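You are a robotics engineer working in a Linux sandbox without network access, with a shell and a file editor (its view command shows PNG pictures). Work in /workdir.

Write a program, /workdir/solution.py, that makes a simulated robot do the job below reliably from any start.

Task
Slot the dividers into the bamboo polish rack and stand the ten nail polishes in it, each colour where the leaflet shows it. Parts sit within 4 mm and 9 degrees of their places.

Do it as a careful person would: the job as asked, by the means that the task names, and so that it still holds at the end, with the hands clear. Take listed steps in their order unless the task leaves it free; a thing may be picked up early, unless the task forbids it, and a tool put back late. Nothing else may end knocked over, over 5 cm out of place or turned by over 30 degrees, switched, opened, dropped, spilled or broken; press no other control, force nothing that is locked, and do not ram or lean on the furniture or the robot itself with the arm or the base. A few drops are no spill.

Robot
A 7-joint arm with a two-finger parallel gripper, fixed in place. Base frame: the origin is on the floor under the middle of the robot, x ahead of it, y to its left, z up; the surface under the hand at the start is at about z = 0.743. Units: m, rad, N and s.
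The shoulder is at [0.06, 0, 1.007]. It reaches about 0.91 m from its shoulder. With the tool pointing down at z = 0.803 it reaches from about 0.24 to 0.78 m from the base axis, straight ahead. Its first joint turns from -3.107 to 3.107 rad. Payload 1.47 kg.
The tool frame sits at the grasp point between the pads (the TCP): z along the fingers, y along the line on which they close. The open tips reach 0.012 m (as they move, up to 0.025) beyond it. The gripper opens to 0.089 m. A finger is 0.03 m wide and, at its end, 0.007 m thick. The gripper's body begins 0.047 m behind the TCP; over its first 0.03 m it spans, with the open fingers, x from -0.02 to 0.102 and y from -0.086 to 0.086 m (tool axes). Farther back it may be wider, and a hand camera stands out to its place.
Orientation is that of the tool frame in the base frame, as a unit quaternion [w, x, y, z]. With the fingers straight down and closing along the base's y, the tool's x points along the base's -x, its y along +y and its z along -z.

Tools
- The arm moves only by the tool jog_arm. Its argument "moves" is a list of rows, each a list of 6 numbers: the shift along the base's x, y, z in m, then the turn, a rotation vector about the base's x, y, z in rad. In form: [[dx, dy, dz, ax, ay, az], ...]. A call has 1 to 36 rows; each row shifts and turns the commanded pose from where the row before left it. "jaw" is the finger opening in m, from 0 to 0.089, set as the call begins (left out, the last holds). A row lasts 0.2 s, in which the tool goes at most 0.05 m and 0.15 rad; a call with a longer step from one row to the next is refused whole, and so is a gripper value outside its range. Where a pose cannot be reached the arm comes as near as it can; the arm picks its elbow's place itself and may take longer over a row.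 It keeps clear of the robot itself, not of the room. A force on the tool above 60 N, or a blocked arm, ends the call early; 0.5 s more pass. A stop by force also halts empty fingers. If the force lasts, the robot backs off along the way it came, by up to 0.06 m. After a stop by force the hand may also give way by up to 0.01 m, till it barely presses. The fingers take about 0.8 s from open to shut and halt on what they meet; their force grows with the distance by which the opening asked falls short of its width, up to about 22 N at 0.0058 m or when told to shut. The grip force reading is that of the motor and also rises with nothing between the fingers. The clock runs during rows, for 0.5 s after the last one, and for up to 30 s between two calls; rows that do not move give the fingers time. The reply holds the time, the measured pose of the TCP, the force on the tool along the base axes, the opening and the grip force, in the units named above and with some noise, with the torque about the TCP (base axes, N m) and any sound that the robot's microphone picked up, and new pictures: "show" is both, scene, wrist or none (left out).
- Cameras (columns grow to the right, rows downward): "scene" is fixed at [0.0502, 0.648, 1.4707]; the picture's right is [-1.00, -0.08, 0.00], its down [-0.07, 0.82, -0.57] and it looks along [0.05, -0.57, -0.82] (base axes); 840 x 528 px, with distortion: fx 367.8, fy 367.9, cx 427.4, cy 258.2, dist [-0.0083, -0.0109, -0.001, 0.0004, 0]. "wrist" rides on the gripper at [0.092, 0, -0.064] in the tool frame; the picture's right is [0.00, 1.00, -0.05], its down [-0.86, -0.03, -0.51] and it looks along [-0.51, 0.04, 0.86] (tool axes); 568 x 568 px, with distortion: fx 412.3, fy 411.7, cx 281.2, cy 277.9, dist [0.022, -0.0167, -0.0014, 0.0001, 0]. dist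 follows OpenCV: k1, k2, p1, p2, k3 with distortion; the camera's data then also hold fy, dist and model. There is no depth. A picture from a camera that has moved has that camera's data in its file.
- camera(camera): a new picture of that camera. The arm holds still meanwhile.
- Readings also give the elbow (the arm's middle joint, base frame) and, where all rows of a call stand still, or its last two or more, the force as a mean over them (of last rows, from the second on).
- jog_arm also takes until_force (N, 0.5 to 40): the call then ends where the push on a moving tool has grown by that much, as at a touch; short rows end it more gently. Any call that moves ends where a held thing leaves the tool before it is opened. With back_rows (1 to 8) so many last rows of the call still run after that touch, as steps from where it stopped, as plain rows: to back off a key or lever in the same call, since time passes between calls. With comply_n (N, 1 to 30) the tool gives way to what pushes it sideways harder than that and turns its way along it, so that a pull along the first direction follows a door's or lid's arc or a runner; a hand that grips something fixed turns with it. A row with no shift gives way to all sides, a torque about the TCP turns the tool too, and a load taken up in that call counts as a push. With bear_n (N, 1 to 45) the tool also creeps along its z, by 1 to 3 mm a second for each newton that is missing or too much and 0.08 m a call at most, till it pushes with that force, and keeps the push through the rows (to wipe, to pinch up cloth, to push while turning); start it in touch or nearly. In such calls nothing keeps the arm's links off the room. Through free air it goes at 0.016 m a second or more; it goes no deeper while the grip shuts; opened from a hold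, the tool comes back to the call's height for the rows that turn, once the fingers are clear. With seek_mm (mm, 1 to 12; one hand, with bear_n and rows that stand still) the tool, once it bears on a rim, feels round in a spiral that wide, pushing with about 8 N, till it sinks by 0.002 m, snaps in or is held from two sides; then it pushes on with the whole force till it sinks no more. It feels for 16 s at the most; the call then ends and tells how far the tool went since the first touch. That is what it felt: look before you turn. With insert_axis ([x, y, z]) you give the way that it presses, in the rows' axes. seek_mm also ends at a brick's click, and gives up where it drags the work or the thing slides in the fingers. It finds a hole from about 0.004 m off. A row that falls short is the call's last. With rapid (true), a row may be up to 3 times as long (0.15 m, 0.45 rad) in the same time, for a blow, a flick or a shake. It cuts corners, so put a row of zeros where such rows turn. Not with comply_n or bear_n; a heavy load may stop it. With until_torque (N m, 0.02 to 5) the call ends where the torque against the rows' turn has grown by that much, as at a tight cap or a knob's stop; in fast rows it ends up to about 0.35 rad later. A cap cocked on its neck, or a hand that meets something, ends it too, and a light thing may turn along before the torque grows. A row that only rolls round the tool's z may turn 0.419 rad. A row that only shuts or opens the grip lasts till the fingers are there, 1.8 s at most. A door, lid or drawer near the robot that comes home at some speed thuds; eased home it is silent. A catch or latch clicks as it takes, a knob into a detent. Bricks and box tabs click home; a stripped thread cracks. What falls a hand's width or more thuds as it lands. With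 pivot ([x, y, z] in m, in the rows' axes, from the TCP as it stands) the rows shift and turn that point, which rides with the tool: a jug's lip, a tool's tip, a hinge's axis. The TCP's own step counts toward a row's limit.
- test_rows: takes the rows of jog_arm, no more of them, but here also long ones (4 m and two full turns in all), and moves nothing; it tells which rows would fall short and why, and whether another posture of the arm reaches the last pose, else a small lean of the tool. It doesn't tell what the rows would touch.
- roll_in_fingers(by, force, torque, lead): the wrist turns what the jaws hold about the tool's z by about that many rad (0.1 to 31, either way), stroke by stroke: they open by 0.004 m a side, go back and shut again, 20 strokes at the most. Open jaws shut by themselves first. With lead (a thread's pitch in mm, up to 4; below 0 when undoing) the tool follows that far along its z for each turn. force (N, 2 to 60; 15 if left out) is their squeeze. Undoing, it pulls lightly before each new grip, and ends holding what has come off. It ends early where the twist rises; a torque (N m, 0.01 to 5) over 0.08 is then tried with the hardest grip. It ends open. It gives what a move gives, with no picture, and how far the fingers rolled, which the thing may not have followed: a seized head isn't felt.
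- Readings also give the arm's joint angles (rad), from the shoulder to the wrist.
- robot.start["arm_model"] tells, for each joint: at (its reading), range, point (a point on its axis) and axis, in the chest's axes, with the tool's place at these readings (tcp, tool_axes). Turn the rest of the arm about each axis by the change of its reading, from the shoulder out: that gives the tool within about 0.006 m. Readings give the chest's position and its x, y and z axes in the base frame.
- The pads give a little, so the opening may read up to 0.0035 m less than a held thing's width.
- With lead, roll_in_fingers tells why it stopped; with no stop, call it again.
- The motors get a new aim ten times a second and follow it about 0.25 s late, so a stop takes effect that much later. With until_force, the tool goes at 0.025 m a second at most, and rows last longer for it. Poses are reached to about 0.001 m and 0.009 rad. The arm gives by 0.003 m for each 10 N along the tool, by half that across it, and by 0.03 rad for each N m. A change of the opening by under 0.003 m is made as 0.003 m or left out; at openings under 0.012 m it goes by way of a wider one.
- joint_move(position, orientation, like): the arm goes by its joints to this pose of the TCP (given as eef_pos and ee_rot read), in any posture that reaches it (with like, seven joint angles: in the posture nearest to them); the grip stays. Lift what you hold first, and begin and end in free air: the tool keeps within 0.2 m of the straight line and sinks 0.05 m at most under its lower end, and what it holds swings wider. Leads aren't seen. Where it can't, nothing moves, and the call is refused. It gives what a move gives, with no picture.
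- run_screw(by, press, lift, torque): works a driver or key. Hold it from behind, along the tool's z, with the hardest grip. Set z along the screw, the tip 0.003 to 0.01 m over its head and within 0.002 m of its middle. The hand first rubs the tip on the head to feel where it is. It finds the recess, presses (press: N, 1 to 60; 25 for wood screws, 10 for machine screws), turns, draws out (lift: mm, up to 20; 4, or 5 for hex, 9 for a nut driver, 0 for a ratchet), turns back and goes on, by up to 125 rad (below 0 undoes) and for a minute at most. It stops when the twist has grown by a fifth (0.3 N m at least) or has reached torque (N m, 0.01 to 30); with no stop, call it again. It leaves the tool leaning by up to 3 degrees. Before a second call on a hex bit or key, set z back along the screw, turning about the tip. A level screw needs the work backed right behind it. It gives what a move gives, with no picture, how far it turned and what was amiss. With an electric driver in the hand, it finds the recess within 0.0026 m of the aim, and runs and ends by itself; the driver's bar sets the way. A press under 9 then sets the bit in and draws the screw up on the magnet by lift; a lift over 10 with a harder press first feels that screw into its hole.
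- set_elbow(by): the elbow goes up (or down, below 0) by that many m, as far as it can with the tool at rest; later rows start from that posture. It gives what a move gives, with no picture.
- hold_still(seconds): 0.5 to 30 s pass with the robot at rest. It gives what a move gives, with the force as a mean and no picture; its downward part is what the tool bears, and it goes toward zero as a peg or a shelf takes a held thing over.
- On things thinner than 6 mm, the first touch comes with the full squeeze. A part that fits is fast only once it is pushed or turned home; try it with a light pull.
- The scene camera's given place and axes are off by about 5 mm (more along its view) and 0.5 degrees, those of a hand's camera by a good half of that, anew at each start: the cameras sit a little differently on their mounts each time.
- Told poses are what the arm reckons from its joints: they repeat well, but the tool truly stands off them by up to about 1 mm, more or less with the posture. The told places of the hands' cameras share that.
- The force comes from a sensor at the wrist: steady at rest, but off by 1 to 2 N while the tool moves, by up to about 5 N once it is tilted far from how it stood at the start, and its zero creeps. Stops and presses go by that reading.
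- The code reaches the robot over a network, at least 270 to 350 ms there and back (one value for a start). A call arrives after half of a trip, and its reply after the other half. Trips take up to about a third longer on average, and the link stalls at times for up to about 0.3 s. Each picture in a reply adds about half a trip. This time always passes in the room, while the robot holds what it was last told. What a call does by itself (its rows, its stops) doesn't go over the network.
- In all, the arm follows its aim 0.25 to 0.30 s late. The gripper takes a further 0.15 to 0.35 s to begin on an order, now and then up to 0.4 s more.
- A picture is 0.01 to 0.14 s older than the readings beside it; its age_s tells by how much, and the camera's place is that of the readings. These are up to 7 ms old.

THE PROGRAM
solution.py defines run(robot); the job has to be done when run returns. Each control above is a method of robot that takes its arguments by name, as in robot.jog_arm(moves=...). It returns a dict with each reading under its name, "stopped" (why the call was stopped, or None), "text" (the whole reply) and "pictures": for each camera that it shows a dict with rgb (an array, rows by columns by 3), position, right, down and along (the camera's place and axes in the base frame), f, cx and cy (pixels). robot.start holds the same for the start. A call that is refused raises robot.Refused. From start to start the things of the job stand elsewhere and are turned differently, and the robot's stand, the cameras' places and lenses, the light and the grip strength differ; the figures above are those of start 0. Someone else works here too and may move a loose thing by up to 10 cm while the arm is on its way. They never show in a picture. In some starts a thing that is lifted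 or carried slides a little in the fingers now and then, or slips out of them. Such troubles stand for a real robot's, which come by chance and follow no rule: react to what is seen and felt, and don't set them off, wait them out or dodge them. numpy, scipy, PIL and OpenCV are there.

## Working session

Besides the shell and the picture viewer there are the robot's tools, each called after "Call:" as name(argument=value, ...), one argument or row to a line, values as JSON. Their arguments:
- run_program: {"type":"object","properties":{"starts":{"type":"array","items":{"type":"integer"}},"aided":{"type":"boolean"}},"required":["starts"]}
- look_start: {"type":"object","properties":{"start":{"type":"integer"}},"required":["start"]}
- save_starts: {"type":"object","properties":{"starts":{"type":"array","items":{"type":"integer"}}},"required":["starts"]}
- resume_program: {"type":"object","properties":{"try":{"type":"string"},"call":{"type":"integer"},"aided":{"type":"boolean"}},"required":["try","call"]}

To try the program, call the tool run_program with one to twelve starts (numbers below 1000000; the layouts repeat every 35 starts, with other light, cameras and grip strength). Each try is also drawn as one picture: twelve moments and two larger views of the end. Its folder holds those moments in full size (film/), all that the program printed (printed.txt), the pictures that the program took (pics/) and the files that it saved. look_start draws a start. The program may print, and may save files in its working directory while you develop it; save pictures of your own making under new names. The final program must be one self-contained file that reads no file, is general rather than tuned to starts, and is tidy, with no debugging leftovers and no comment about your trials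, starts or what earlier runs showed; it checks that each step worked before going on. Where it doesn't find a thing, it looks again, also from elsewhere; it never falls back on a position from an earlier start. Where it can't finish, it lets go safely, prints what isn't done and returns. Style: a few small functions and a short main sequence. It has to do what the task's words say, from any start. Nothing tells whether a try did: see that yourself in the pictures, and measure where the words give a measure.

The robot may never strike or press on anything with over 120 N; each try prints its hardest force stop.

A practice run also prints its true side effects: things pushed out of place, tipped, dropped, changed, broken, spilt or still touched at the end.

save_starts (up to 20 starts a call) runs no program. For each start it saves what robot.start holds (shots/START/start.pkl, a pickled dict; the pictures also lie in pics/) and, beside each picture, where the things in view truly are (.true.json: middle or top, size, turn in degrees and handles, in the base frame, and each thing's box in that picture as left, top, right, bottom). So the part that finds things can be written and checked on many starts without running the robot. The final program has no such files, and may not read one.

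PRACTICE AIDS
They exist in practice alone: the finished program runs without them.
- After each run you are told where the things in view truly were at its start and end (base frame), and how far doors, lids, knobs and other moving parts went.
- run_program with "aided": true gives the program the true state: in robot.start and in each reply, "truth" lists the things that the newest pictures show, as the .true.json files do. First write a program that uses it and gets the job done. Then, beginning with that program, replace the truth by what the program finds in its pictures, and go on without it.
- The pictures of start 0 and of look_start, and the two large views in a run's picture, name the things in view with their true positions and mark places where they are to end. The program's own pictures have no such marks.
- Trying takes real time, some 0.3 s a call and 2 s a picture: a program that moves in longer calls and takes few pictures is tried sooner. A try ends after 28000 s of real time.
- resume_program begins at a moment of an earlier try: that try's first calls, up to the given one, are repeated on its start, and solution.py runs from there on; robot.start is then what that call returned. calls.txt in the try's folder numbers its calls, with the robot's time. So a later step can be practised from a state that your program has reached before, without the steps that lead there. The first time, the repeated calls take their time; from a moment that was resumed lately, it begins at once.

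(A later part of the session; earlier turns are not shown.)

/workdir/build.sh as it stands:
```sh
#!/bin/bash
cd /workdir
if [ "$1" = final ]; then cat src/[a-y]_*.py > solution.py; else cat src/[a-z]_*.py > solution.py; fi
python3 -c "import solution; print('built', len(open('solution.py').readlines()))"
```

```bash
cd /workdir && cat src/f_plan.py src/g_job.py
```

```text
# ---------------------------------------------------------------- choosing grips

Grip = collections.namedtuple("Grip", "tool settled width opening cost")
Grip.__doc__ = "The tool's pose in the part's frame as it takes hold, and once the part has settled between the pads."
Move = collections.namedtuple("Move", "cost grip goal")
RISKY = 20.0
NO_MOVE = Move(RISKY, None, None)


def degrees(*span):
    return np.radians(np.arange(*span))


def pads_at(point, width, depth, *angles):
    """The tool's pose with this point between its pads, `depth` inside the fingertips."""
    return tool_pose(point, *angles) @ pose(Z * (depth - fingertip(width)))


def cap_grips(scale):
    for facing, lean, depth in itertools.product(degrees(0, 360, 15), degrees(-10, 55, 10), (0.014, 0.004)):
        tool = pads_at(Z * 0.066 * scale, CAP * scale, depth * np.cos(lean), facing, lean)
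        yield Grip(tool, tool, CAP * scale, CAP * scale + 0.012, abs(lean) + 100 * (0.014 - depth))


def face_grips(scale, divider):
    """Grips on the faces, over the upper edge; the pads may meet them askew."""
    places = PITCH * np.arange(-2, 3) if divider.shape is LONG_DIVIDER else (-0.028, -0.021, 0.021, 0.028)
    leans, sides = (degrees(-20, 50, 5), degrees(-12, 13, 1.5)) if stands(divider.pose) else (degrees(-20, 30, 10), degrees(-36, 37, 6))
    for along, facing, lean, side in itertools.product(places, (0, np.pi), leans, sides):
        point = np.array([along * scale, 0, DIVIDER_TOP * scale - 0.005])
        tool, settled = (pads_at(point, THICK, 0.007 - 0.008 * abs(np.sin(lean)) - 0.003 * abs(side), facing, lean, across) for across in (side, 0))
        yield Grip(tool, settled, THICK * scale, 0.014, 1.5 * abs(lean) + 12 * abs(along) + abs(side) * (15 if stands(divider.pose) else 2))


def lying_grips(scene, part):
    """Grips from above across a part that lies, and from end to end."""
    def hold(point, across, sides, cost, width=None):
        across = unit(across * [1, 1, 0])
        return apply(part.pose, point), heading(across) + np.pi / 2, width or np.ptp(apply(part.pose, part.shape.corners) @ across), sides, cost
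    axis, middle = part.pose[:3, 2 if part.shape is BOTTLE else 0], part.shape.middle
    holds = [hold(middle, axis, [0], 2.0), hold(Z * 0.024 if part.shape is BOTTLE else middle, np.cross(Z, axis), [0], 0.0)]
    if part.shape is BOTTLE:
        holds.append(hold(Z * 0.061, np.cross(Z, axis), degrees(-24, 25, 12), 0.5, CAP * scene.scale))
    for (point, facing, width, sides, cost), back, lean in itertools.product(holds, (0, np.pi), degrees(-20, 65, 10)):
        for side in sides if width < OPEN - 0.004 else []:
            tool, opening = pads_at(point, width, 0.009, facing + back, lean, side), min(OPEN, width + 0.011)
            fingers = apply(tool, np.vstack([finger_points(round(gap, 3)) for gap in (width, opening)]))
            rise = max(0, np.max(scene.support(fingers) - fingers[:, 2]) + 0.0025)
            tool = np.linalg.inv(rigid(part.pose)) @ nudged(tool, way_out(tool) * rise / np.cos(side))
            if fingers[:, 2].min() + rise < point[2] + 0.003:
                yield Grip(tool, tool, width, opening, cost + 0.5 * abs(lean) + 4 * abs(side) + 100 * rise)


def crowding(scene, part, tool, opening):
    """How unwelcome the nearness of other things is to the hand, here and on its way out."""
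    hand = np.vstack([apply(tool, hand_points(opening)), SHOULDER + wrist(tool) + circle(0.05, -0.06, 8)])
    spots = np.vstack([hand + way_out(tool) * up for up in (0, 0.02, 0.05)])
    spots, cost = spots[spots[:, 2] < scene.table + 0.3], 0.0
    for shape, place in scene.obstacles(part):
        near = spots[np.sum((spots - place[:3, 3]) ** 2, axis=1) < (1.1 * shape.radius + 0.01) ** 2]
        if len(near):
            gap = shape.distance(apply(np.linalg.inv(place), near)).min()
            cost += 3 * np.clip(1 - gap / (0.009 if shape in (BOTTLE, LEAFLET) else 0.003), 0, 1) ** 2 + RISKY * (gap < -0.001 + 0.002 * (shape is BOTTLE))
    cost += 5 * sum(np.linalg.norm((bump - tool)[:3, 3]) < 0.015 and np.linalg.norm(turn_between(bump, tool)) < 0.6 for bump in scene.bumps)
    return cost + RISKY * (hand[:, 2].min() < scene.table + 0.001) + 30 * scene.beyond(hand[hand[:, 2] < scene.table + 0.14])


def strain(tool):
    """How unwelcome the pose is for the arm's reach and joints."""
    span = max(stretch(tool), stretch(nudged(tool, Z * 0.04)))
    if span > REACH:
        return np.inf
    *_, bend, roll = posture(tool)
    return np.inf if abs(roll) > 2.85 else 25 * max(0, span - 0.61) + 0.15 * roll ** 2 + 4 * max(0, 0.5 - bend)


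def best_move(scene, part, grips, goals, goal_costs=itertools.repeat(0.0)):
    """The grip on the part and the goal for it that are easiest together."""
    start, best = rigid(part.pose), NO_MOVE
    takes = sorted(((grip.cost + strain(start @ grip.tool), grip) for grip in grips), key=lambda pair: pair[0])
    goals = [(extra, goal, rigid(goal)) for goal, extra in zip(goals, goal_costs)]
    for cost, grip in takes:
        if cost < best.cost:
            cost += crowding(scene, part, start @ grip.tool, grip.opening)
        for extra, goal, end in goals:
            tool = end @ grip.settled
            total = cost + extra + (strain(tool) if cost + extra < best.cost and tool[2, 2] < -0.45 else np.inf)
            if total < best.cost:
                best = min(best, Move(total + crowding(scene, part, tool, grip.opening), grip, goal), key=lambda move: move.cost)
    return best


def bottle_grips(scene, bottle):
    return cap_grips(scene.scale) if stands(bottle.pose) else lying_grips(scene, bottle)


def move_to_seat(scene, part):
    """The move to the part's seat; at the limit of reach a divider may go in a little tilted."""
    seat = scene.rack @ SEATS[part.goal].pose
    if part.shape is BOTTLE:
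        return best_move(scene, part, cap_grips(scene.scale), [seat @ turn for turn in turned(4, 2 * np.pi, 1)]) if stands(part.pose) else NO_MOVE
    ways = list(itertools.product(turned(2, 2 * np.pi, 1), degrees(-6, 7, 1.5)))
    return best_move(scene, part, face_grips(scene.scale, part), [seat @ turn @ pose(turn=X * tilt) for turn, tilt in ways],
                     [50 * abs(tilt) for _, tilt in ways])


def move_to_spot(scene, bottle, spots):
    return best_move(scene, bottle, bottle_grips(scene, bottle), [pose(spot) @ turn for spot in spots for turn in turned(12, 2 * np.pi, scene.scale)])


def detour(scene, part, goals, next_move):
    """The move of a lying part to that one of the goals from which the next move is easy too."""
    now, costs = part.pose, []
    for part.pose in goals:
        move = next_move(scene, part)
        costs.append(0.7 * move.cost if move.grip else RISKY)
    part.pose = now
    return best_move(scene, part, lying_grips(scene, part), goals, costs)


def move_aside(scene, part):
    """The move that makes the part easier to take: a bottle to a free spot, a fallen divider to the edge of a tray."""
    if part.shape is not BOTTLE:
        return NO_MOVE if stands(part.pose) else detour(scene, part, scene.ledges(part), move_to_seat)
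    spots = scene.free_spots(part)
    move = move_to_spot(scene, part, spots)
    if move.cost < 6 or stands(part.pose):
        return move
    roll = np.pi / 4 * round(heading(part.pose[2, :2]) / (np.pi / 4))
    flat = resting(BOTTLE, pose(turn=-Y * np.pi / 2) @ pose(turn=-Z * roll))
    lying = [pose(spot, Z * (azimuth(spot) + turn), scene.scale) @ flat for spot in spots for turn in np.radians([-80, -50, 50, 80])]
    return min(move, detour(scene, part, lying, functools.partial(move_to_spot, spots=spots[:2])), key=lambda way: way.cost)


# ---------------------------------------------------------------- looking

def look_round(arm, rack):
    """Pictures of the rack from its four sides."""
    middle = rack[:3, 3] + Z * RACK_TOP
    sides = sorted(wrapped(heading(rack[:3, 0]) - azimuth(middle) + degrees(0, 360, 90)))
    return [arm.look_at(middle + 0.04 * level(azimuth(middle) + side), 0.25, np.clip(side, -2.5, 2.5)) for side in sides]


def look_over(arm, scene, shift):
    """Pictures of the whole work place, in a near and a far row."""
    turns = np.linspace(-0.8, 0.8, 6) + shift
    near = [arm.look_at(around(0.48 + shift / 4, scene.facing + turn, scene.table), 0.38, shift, 0.4) for turn in 1.1 * turns]
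    return near + [arm.look_at(around(0.72 + shift / 4, scene.facing + turn, scene.table), 0.39, shift, 0.55) for turn in turns[::-1]]


def find_rack(arm):
    """The rough pose of the rack."""
    stances = [stance for scale in (0.94, 0.98, 1.02, 1.06) for stance in turned(30, np.pi, scale)]
    first = azimuth(arm.tool[:3, 3]) / 2
    for radius, turn in itertools.product((0.58, 0.46, 0.7), sorted(degrees(-80, 81, 20), key=abs)):
        if abs(first + turn) < 1.3:
            view = arm.look_at(around(radius, first + turn, TABLE), 0.39, lean=0.5)
            for score, rack in search(RACK_SKETCH, stances, [view], sector(TABLE, 0.3, 0.85, first + turn, 0.35), (0.01, 0.01, 0, 0, 0, 0.1, 0.05), 10):
                if score > 0.6:
                    return rack
    raise Trouble("the rack is not to be seen")


def measure_rack(arm, rack):
    """The scene with the rack's exact pose and size, its label in front; this also corrects the camera's mount."""
    def model(x, view):
        return nudged(rack, x[:3], Z * x[3], 1 + x[4]), view.camera @ pose(x[5:8], x[8:])
    middle, facing = rack[:3, 3], azimuth(rack[:3, 3])
    views = [arm.look_at(middle + 0.12 * level(facing + turn), 0.39, lean=lean) for turn, lean in ((1.6, 0.5), (0, 0.75), (-1.6, 0.5))]
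    views += look_round(arm, rack)
    x = fit(RACK, views, model, [0.01] * 3 + [0.05, 0.03] + [0.003] * 3 + [0.005] * 3, (14, 12, 10, 8, 6, 4, 3, 2, 1.5, 1, 1))
    scene = Scene(model(x, views[0])[0])
    arm.mount[:] = arm.mount @ pose(x[5:8], x[8:])
    if min(agreement(RACK, scene.rack, group) for group in (views[:3], views[3:5], views[5:])) < 0.5:
        arm.mount[:] = np.eye(4)
        raise Trouble("the pictures of the rack do not agree")
    scene.rack = max((scene.rack @ turn for turn in turned(2, 2 * np.pi, 1)), key=lambda way: scene.label_signs(way, views))
    arm.safe_height = scene.table + 0.135
    return scene


def read_leaflet(arm, scene):
    views = []
    for radius, turns in ((0.88, (0.1, -0.1, -0.25)), (0.98, (-0.4, -0.15, 0.0, 0.3)), (0.78, (0.5, 0.2, -0.05, -0.55))):
        views += [arm.look_at(around(radius, scene.facing + turn, scene.table + PLAN_HEIGHT), 0.4, 2.2, 0.35) for turn in turns]
        scene.read_leaflet(views)
        if scene.wanted is not None:
            return
    raise Trouble("the leaflet cannot be read")


def watch_rack(arm, scene):
    """Pictures from all round the rack, which is searched for if it has been moved."""
    for attempt in range(3):
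        views = look_round(arm, scene.rack)
        if scene.follow_rack(views):
            return views
        scene.search_rack(views + look_over(arm, scene, 0) if attempt else views)
    raise Trouble("the rack is not where it was")


def take_stock(arm, scene):
    """See afresh what sits in the rack and where all else is."""
    scene.things = [thing for thing in scene.things if thing.seat is not None or thing.shape is LEAFLET]
    views = watch_rack(arm, scene)
    for number in range(len(SEATS)):
        scene.check_seat(number, views)
    for shift, least in ((0, 0.72), (0.16, 0.68), (-0.16, 0.64)) if scene.open_seats() else ():
        views += look_over(arm, scene, shift)
        if scene.find_parts(views, least):
            break
    scene.assign_goals()


# ---------------------------------------------------------------- handling

BESIDE = np.array([(0, 0), (0, 0), (2, 0), (-2, 0), (0, 2.5), (0, -2.5), (4, 0), (-4, 0), (1, 1), (-1, -1), (2.5, -2.5), (-2.5, 2.5)]) / 1000


def pick(arm, scene, part, grip):
    """Take the part, seeing on the way down that it is still there."""
    arm.jaw(grip.opening)
    views = []
    for height in (0.11, 0.04):
        arm.approach(rigid(part.pose) @ grip.tool, height)
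        views.append(arm.look())
        score, part.pose = relocate(part.shape, part.pose, views, scene.obstacles(part))
        if min(score, agreement(part.shape, part.pose, views[-1:], scene.obstacles(part))) < 0.4:
            raise Trouble("a part is not where it was")
    tool = rigid(part.pose) @ grip.tool
    arm.approach(tool, 0.035)
    if arm.feel(tool, 5.0) > 0.004:
        scene.bumps.append(tool)
        raise Trouble("the fingers met something")
    arm.pinch() if part.shape in DIVIDERS and grip.width > 2 * THICK else arm.jaw(0)
    if arm.gap < grip.width - 0.0025:
        let_go(arm, grip.opening)
        raise Trouble("the fingers did not close on the part")
    arm.load, arm.held = part, np.linalg.inv(grip.settled) @ pose(scale=scene.scale)
    scene.things.remove(part)
    arm.jog(nudged(tool, Z * 0.02), step=0.005)
    if arm.gap > grip.width + 0.003:
        raise Trouble("a part sits askew in the fingers")


def seen_in_hand(view, shape, held):
    """The pose of a held part in the tool's frame, after what it may have slid between the pads."""
    def slid(x):
        return pose(x[:3] + pads, Y * x[3]) @ pose(-pads) @ held @ pose(turn=Z * x[4])

    def fitted(start):
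        x = start + fit(shape, [view], lambda x, _: (view.tool @ slid(start + x), view.camera), spreads * [1, 1, 0.5, 0.3, 1], (6, 4, 3, 2, 1.5))
        return agreement(shape, view.tool @ slid(x), [view]) - 0.012 * np.linalg.norm(x / spreads) - 0.02 * start.any(), slid(x)
    shape, pads = IN_HAND[shape], Z * 0.018
    spreads = np.array([0.0007, 0.0005, 0.003, 0.01, 0.1] if shape is BOTTLE else [0.001, 0.0007, 0.002, 0.02, 0.005])
    turns = box((-0.06, 0, 0.06), (-0.15, 0, 0.15), [0]) if shape is BOTTLE else box(np.arange(-9, 10) * 0.02, [0], [0])
    starts = [np.r_[-view.tool[2, :3] * slide, turn[:2]] for slide in (0, 0.002, 0.004, 0.007, 0.011, 0.015, 0.019, 0.023) for turn in turns]
    score, place = max(map(fitted, starts), key=lambda pair: pair[0])
    return place if score > 0.35 else held


def let_go(arm, opening):
    arm.load = None
    arm.jaw(opening)
    arm.jog(nudged(arm.tool, way_out(arm.tool) * 0.03), step=0.008)
    arm.rise()


def set_aside(arm, scene, part, move):
    pick(arm, scene, part, move.grip)
    arm.approach(move.goal @ np.linalg.inv(arm.held), 0.05)
    arm.held = seen_in_hand(arm.look(), part.shape, arm.held)
    tool = move.goal @ np.linalg.inv(arm.held)
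    arm.jog(nudged(tool, Z * 0.015))
    if arm.feel(nudged(tool, -Z * 0.005), 3.0) > 0.012:
        raise Trouble("the spot for a part is not free")
    let_go(arm, move.grip.opening)
    part.pose, part.seat, part.moves = move.goal, None, part.moves + 1
    scene.things.append(part)


def line_up(arm, scene, seat, held, height):
    """Bring the load over its seat and see where both are; False if the rack had been moved."""
    arm.approach(scene.rack @ seat @ np.linalg.inv(arm.held), height)
    view = arm.look()
    arm.held = seen_in_hand(view, arm.load.shape, held)
    view.cover(arm.load.shape.solids, arm.tool @ arm.held, 8)
    if scene.follow_rack([view]):
        return True
    watch_rack(arm, scene)
    return False


def insert(arm, scene, part, move):
    """Carry the part to its seat and ease it in, trying a little beside it where it meets an edge."""
    seat, clear = np.linalg.inv(scene.rack) @ move.goal, DIVIDER_TOP * scene.scale + 0.012
    pick(arm, scene, part, move.grip)
    held = arm.held
    line_up(arm, scene, seat, held, 0.13)
    for x, y in BESIDE:
        if line_up(arm, scene, seat, held, clear):
            tool = scene.rack @ seat @ pose((x, y, 0)) @ np.linalg.inv(arm.held)
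            arm.jog(nudged(tool, Z * (clear - 0.003)))
            if arm.feel(nudged(tool, -Z * 0.002)) < 0.016:
                let_go(arm, move.grip.opening)
                part.pose, part.seat = scene.rack @ seat, part.goal
                scene.things.append(part)
                return
    raise Trouble(f"{SEATS[part.goal].name} does not go in")


def make_room(arm, scene, parts):
    """Move one of the parts, or else a bottle next to one, to where it is easier to take or out of the way."""
    def distance(thing):
        return min(part.shape.distance(apply(np.linalg.inv(part.pose) @ thing.pose, thing.shape.middle)) for part in parts)
    for thing in parts + sorted(scene.loose(BOTTLE), key=distance):
        if thing.moves < (1 if stands(thing.pose) else 2) and distance(thing) < 0.12:
            move = move_aside(scene, thing)
            if move.grip:
                return set_aside(arm, scene, thing, move)
    raise Trouble(f"there is no safe grip for {SEATS[parts[0].goal].name}")


def next_step(arm, scene):
    """Seat one part of the leaflet's first unfinished step, or prepare for that."""
    first = SEATS[scene.open_seats()[0]]
    parts = [thing for thing in scene.things if thing.goal not in (None, thing.seat) and SEATS[thing.goal].step == first.step]
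    strays = [bottle for bottle in scene.all(BOTTLE) if bottle.seat not in (None, bottle.goal)]
    if not parts:
        raise Trouble(f"{first.name} is not to be seen")
    for part in [] if strays else parts:
        move = move_to_seat(scene, part)
        if move.grip:
            return insert(arm, scene, part, move)
    return make_room(arm, scene, strays or parts)


def back_off(arm):
    """Put what the hand holds back where it was taken from, and lift the hand clear."""
    with contextlib.suppress(Trouble):
        if arm.load is not None:
            tool = arm.load.pose @ np.linalg.inv(arm.held)
            arm.approach(tool, 0.03)
            arm.feel(tool)
    with contextlib.suppress(Trouble):
        if arm.load is not None:
            arm.feel(nudged(arm.tool, -Z * 0.1))
            let_go(arm, min(OPEN, arm.gap + 0.012))
        arm.rise()


def run(robot):
    arm, scene, trouble = Arm(robot), None, "it did not hold"
    for _ in range(12):
        try:
            scene = scene or measure_rack(arm, find_rack(arm))
            if scene.wanted is None:
                read_leaflet(arm, scene)
            take_stock(arm, scene)
            if not scene.open_seats():
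                print("The dividers and the ten polishes sit in the rack as the leaflet shows them.")
                return
            for _ in range(3 * len(SEATS)):
                if scene.open_seats():
                    next_step(arm, scene)
        except (Trouble, robot.Refused) as error:
            trouble = error
            back_off(arm)
    print(f"Not done ({trouble}):", ", ".join(SEATS[k].name for k in scene.open_seats()) if scene else "everything")
```

```bash
cd /workdir && cat src/z_log.py && cat dev.py && cat tr.sh && cat tmp/ed.py && ./build.sh
```

```text
import json as _json, time as _time, pickle as _pickle, traceback as _tb
np.set_printoptions(suppress=True, linewidth=200, precision=2)
_trace = []


def trace(*a):
    _trace.append(' '.join(str(round(x, 2)) if isinstance(x, float) else str(x) for x in a))
    if globals().get('ECHO'): print(_trace[-1])
    else: open('trace.txt', 'a').write(_trace[-1] + '\n')


class Logged:
    def __init__(self, robot):
        self._r, self.start, self.Refused, self.log, self.last = robot, robot.start, robot.Refused, [], robot.start

    def __getattr__(self, name):
        def call(**k):
            try:
                r = getattr(self._r, name)(**k)
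            except self.Refused as e:
                self.log.append(dict(call=name, refused=str(e), pic=False)); trace('   REFUSED', len(self.log), name, e, np.array(k.get('like', [])))
                raise
            self.last = {**self.last, **r}
            self.log.append(dict({a: b for a, b in r.items() if a not in ('pictures', 'text')}, call=name, args={a: b for a, b in k.items() if a != 'moves'}, rows=len(k.get('moves', [])), pic=bool(r['pictures'])))
            extra = [a for a in r if a not in self.start and a not in ('taken', "joints allow a turn about the tool's z of", 'call', 'args', 'rows', 'pic', 'truth') and 'mean' not in a and 'stopped' not in a]
            if (r['stopped'] and 'as much as was asked' not in r['stopped']) or extra: trace('   !', len(self.log), name, r['stopped'], {a: r[a] for a in extra})
            return r
        return call


def _wrap():
    g = globals()
    def hook(name, before=None, after=None, owner=None):
        f = getattr(owner, name) if owner else g[name]
        def w(*a, **k):
            if before: before(*a, **k)
            r = f(*a, **k)
            if after: after(r, *a, **k)
            return r
        setattr(owner, name, w) if owner else g.__setitem__(name, w)
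    def kind(s): return [k for k, v in g.items() if v is s][0][:5]
    def desc(arm, scene, part, move):
        t, e = rigid(part.pose) @ move.grip.tool, rigid(move.goal) @ move.grip.settled
        return 'goal', part.goal, part.pose[:2, 3], 'cost', float(move.cost), 'w %.0f lean %.0f>%.0f' % (move.grip.width * 1000, *np.degrees(np.arccos(np.clip([-t[2, 2], -e[2, 2]], -1, 1)))), 'up', int(stands(part.pose)), int(stands(move.goal))
    hook('insert', lambda *a: trace(len(LOG.log), 'INSERT', *desc(*a)))
    hook('set_aside', lambda *a: trace(len(LOG.log), 'ASIDE', *desc(*a)))
    hook('take_stock', lambda *a: trace(len(LOG.log), 'STOCK'), lambda r, arm, sc: trace(len(LOG.log), ' stock:', *['%s%s%s' % (kind(t.shape)[:2], '' if t.goal is None else t.goal, '' if t.seat is None else '@%d' % t.seat) + ('' if stands(t.pose) else '_') for t in sc.things]))
    hook('measure_rack', None, lambda sc, arm, r: trace(len(LOG.log), 'RACK', sc.rack[:3, 3] * 1000, np.degrees(heading(sc.rack[:3, 0])), 'scale %.3f' % sc.scale, 'mount', arm.mount[:3, 3] * 1000))
    hook('label_signs', None, lambda r, *a: trace('  label %.3f' % r), Scene)
    hook('__init__', lambda s, *a: trace(len(LOG.log), 'TROUBLE', *a), None, Trouble)
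    hook('feel', None, lambda r, arm, *a: trace('  feel %.1f' % (r * 1000), LOG.last['ft_force']), Arm)
    hook('seen_in_hand', None, lambda r, v, sh, h: trace('  hand', apply(r - h, sh.middle) * 1000, np.degrees(turn_between(h, r))))
    hook('move_rack', lambda sc, r: trace('  rack', (r - sc.rack)[:2, 3] * 1000) if np.linalg.norm((r - sc.rack)[:2, 3]) > .0015 else None, None, Scene)
    def ag(r, shape, *a):
        who = _tb.extract_stack(limit=3)[0].name
        if who in ('pick', 'check_seat'): trace('  ag', who, kind(shape), float(r))
    hook('agreement', None, ag)
    hook('relocate', None, lambda r, shape, p, *a: trace('  rel', kind(shape), float(r[0]), (r[1] - p)[:2, 3] * 1000))
    hook('search', None, lambda r, shape, *a, **k: trace('  search', kind(shape), *['%.0f' % (100 * s) for s, p in _distinct(r, shape)[:12]]))


def _distinct(found, shape):
    out = []
    for s, p in found:
        if all(np.linalg.norm(apply(p - q, shape.middle)) > .02 for _, q in out): out.append((s, p))
    return out


_run = run


def run(robot):
    global LOG
    LOG = Logged(robot); _wrap(); t0 = _time.process_time()
    try:
        _run(LOG)
    finally:
        trace('cpu', _time.process_time() - t0)
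        if not globals().get('ECHO'):
            _json.dump(dict(start={a: b for a, b in robot.start.items() if a not in ('pictures', 'text')}, log=LOG.log), open('calls.json', 'w'))
import os
os.environ['OMP_NUM_THREADS']=os.environ['OPENBLAS_NUM_THREADS']='1'
import glob,json,cv2,sys,numpy as np,time,pickle,os
sys.path.insert(0,'/workdir/tmp')
from mont import montage
np.set_printoptions(suppress=True,linewidth=200,precision=3)
for _f in sorted(glob.glob('/workdir/src/[a-y]_*.py')): exec(compile(open(_f).read(),_f,'exec'),globals())
DIRS=sorted(glob.glob('/workdir/runs/00[789]_*'))
DIRS=[d for d in DIRS if os.path.exists(d+'/log.json')]
def load(d,cal=True):
    L=json.load(open(d+'/log.json')); f=sorted(glob.glob(d+'/pics/*wrist.png'))[1:]
    mount=np.eye(4); V=[]; rack=None
    if cal and os.path.exists(d.replace('runs/','tmp/cal_')+'.pkl'): mount,rack=pickle.load(open(d.replace('runs/','tmp/cal_')+'.pkl','rb'))
    for p,l in zip(f,L['log']):
        pic=json.load(open(p[:-3]+'json')); pic['rgb']=cv2.imread(p)[:,:,::-1]
        q=l['rot']; v=View(pic,pose(l['pos'],Rotation.from_quat(q[1:]+q[:1]).as_rotvec()),l['gap'],mount); v.tag=l['tag']; v.q=l['q']; V.append(v)
    return V,L['start'],mount,rack
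def true_pose(t,s):
    c=np.array(t['centre'],float); c[2]-=t['size'][2]/2
    return pose(c,Z*np.radians(t['yaw']),s)
def draw(v,items,zoom=3,crop=True,pad=25,others=(),size=None):
    px=[v.outline(s,p,others)[1] for s,p in items]; al=np.vstack(px)
    lo,hi=np.array([0,0]),np.array(v.rgb.shape[1::-1])
    if crop and len(al):
        c=(al.min(0)+al.max(0))/2; h=(al.max(0)-al.min(0))/2+pad
        if size: h[:]=h.max()
        lo=np.maximum(c-h,0).astype(int); hi=np.minimum(c+h,hi).astype(int)
    if size: zoom=size/(hi-lo).max()
    im=cv2.resize(v.rgb[lo[1]:hi[1],lo[0]:hi[0],::-1],None,fx=zoom,fy=zoom,interpolation=cv2.INTER_CUBIC)
    for p in al: cv2.circle(im,tuple(np.round(((p-lo+.5)*zoom-.5)*16).astype(int).tolist()),14,(255,255,0),-1,cv2.LINE_AA,4)
    return im
os.system('rm -f /workdir/tmp/m.jpg')
def tiles(z,lo,hi,az=0,half=1.4):
    g=box(np.arange(-.4,1.2,TILE),np.arange(-1.1,1.1,TILE),[z]); d=g-SHOULDER; r=np.hypot(d[:,0],d[:,1])
    return g[(r>lo)&(r<hi)&(abs(wrapped(heading(d.T)-az))<half)]
def pol(p): return '%.2f/%.0f'%(np.hypot(p[0]-.06,p[1]),np.degrees(azimuth(p)))
def pics(d):
    f=sorted(glob.glob(d+'/pics/*wrist*.png'),key=lambda p:(int(os.path.basename(p).split('_')[0]),len(p),p))
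    return f
def pic(p):
    q=json.load(open(p[:-3]+'json')); q['rgb']=cv2.imread(p)[:,:,::-1]; return q
def toolof(l): q=l['ee_rot']; return pose(l['eef_pos'],Rotation.from_quat(q[1:]+q[:1]).as_rotvec())
def calls(d):
    J=json.load(open(d+'/calls.json')); f=iter(pics(d)[1:])
    for i,l in enumerate(J['log']):
        l['n']=i+1
        if l['pic']: l['file']=next(f)
    return J
def show(d,lo,hi,cols=3,scale=.75,step=1):
    L=[l for l in calls(d)['log'] if lo<=l['n']<=hi and l['pic']][::step]; ims=[]
    for l in L:
        im=cv2.imread(l['file']); cv2.putText(im,str(l['n']),(5,25),0,.8,(0,255,255),2); ims.append(im)
    montage(ims,cols,'/workdir/tmp/m.jpg',scale)
def listing(d,lo,hi):
    for l in calls(d)['log'][lo-1:hi]:
        print(l['n'],l['call'],l.get('rows'),{k:v for k,v in l.get('args',{}).items() if k in('jaw','until_force')},*[np.array(l[k]) for k in ('eef_pos','ft_force','moment','finger_gap','grip_force') if k in l],(l.get('stopped') or '')[:40])
import re
def runviews(d,lo,hi,mount):
    V=[];last=None
    for l in calls(d)['log']:
        if 'eef_pos' in l: last=l
        if l['pic'] and lo<l['n']<=hi:
            v=View(pic(l['file']),toolof(last),last['finger_gap'],mount); v.n=l['n']; v.truth=l.get('truth'); V.append(v)
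    return V
class Replay:
    class Refused(Exception): pass
    def __init__(s,d): J=calls(d); s.start=J['start']; s.L=J['log']; s.k=0
    def __getattr__(s,name):
        def call(**k):
            l=s.L[s.k]; s.k+=1; assert l['call']==name,(s.k,name,l['call'])
            if 'refused' in l: raise s.Refused(l['refused'])
            return dict(l,pictures={'wrist':pic(l['file'])} if l['pic'] else {})
        return call
def base(d):
    "mount, scene (rack + leaflet) of a run"
    if os.path.exists(d+'/cal.pkl'): m,R,P,W=pickle.load(open(d+'/cal.pkl','rb'))
    else:
        arm=Arm(Replay(d)); sc=measure_rack(arm,find_rack(arm)); read_leaflet(arm,sc)
        m,R,P,W=arm.mount,sc.rack,sc.things[0].pose,sc.wanted; pickle.dump((m,R,P,W),open(d+'/cal.pkl','wb'))
    sc=Scene(R); sc.things.append(Thing(LEAFLET,P)); sc.wanted=W
    return m,sc
#!/bin/bash
# condensed trace
grep -v -E '^  (ag|rel|search|label|hand|rack|feel)' $1/trace.txt | cut -c1-170
def edit(p,*pairs):
    s=open(p).read()
    for a,b in pairs:
        if isinstance(a,tuple):
            i=s.index(a[0]); j=s.index(a[1],i) if a[1] else len(s); s=s[:i]+b+s[j:]
        else:
            assert a in s,a; s=s.replace(a,b)
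    open(p,'w').write(s)
built 1253
```

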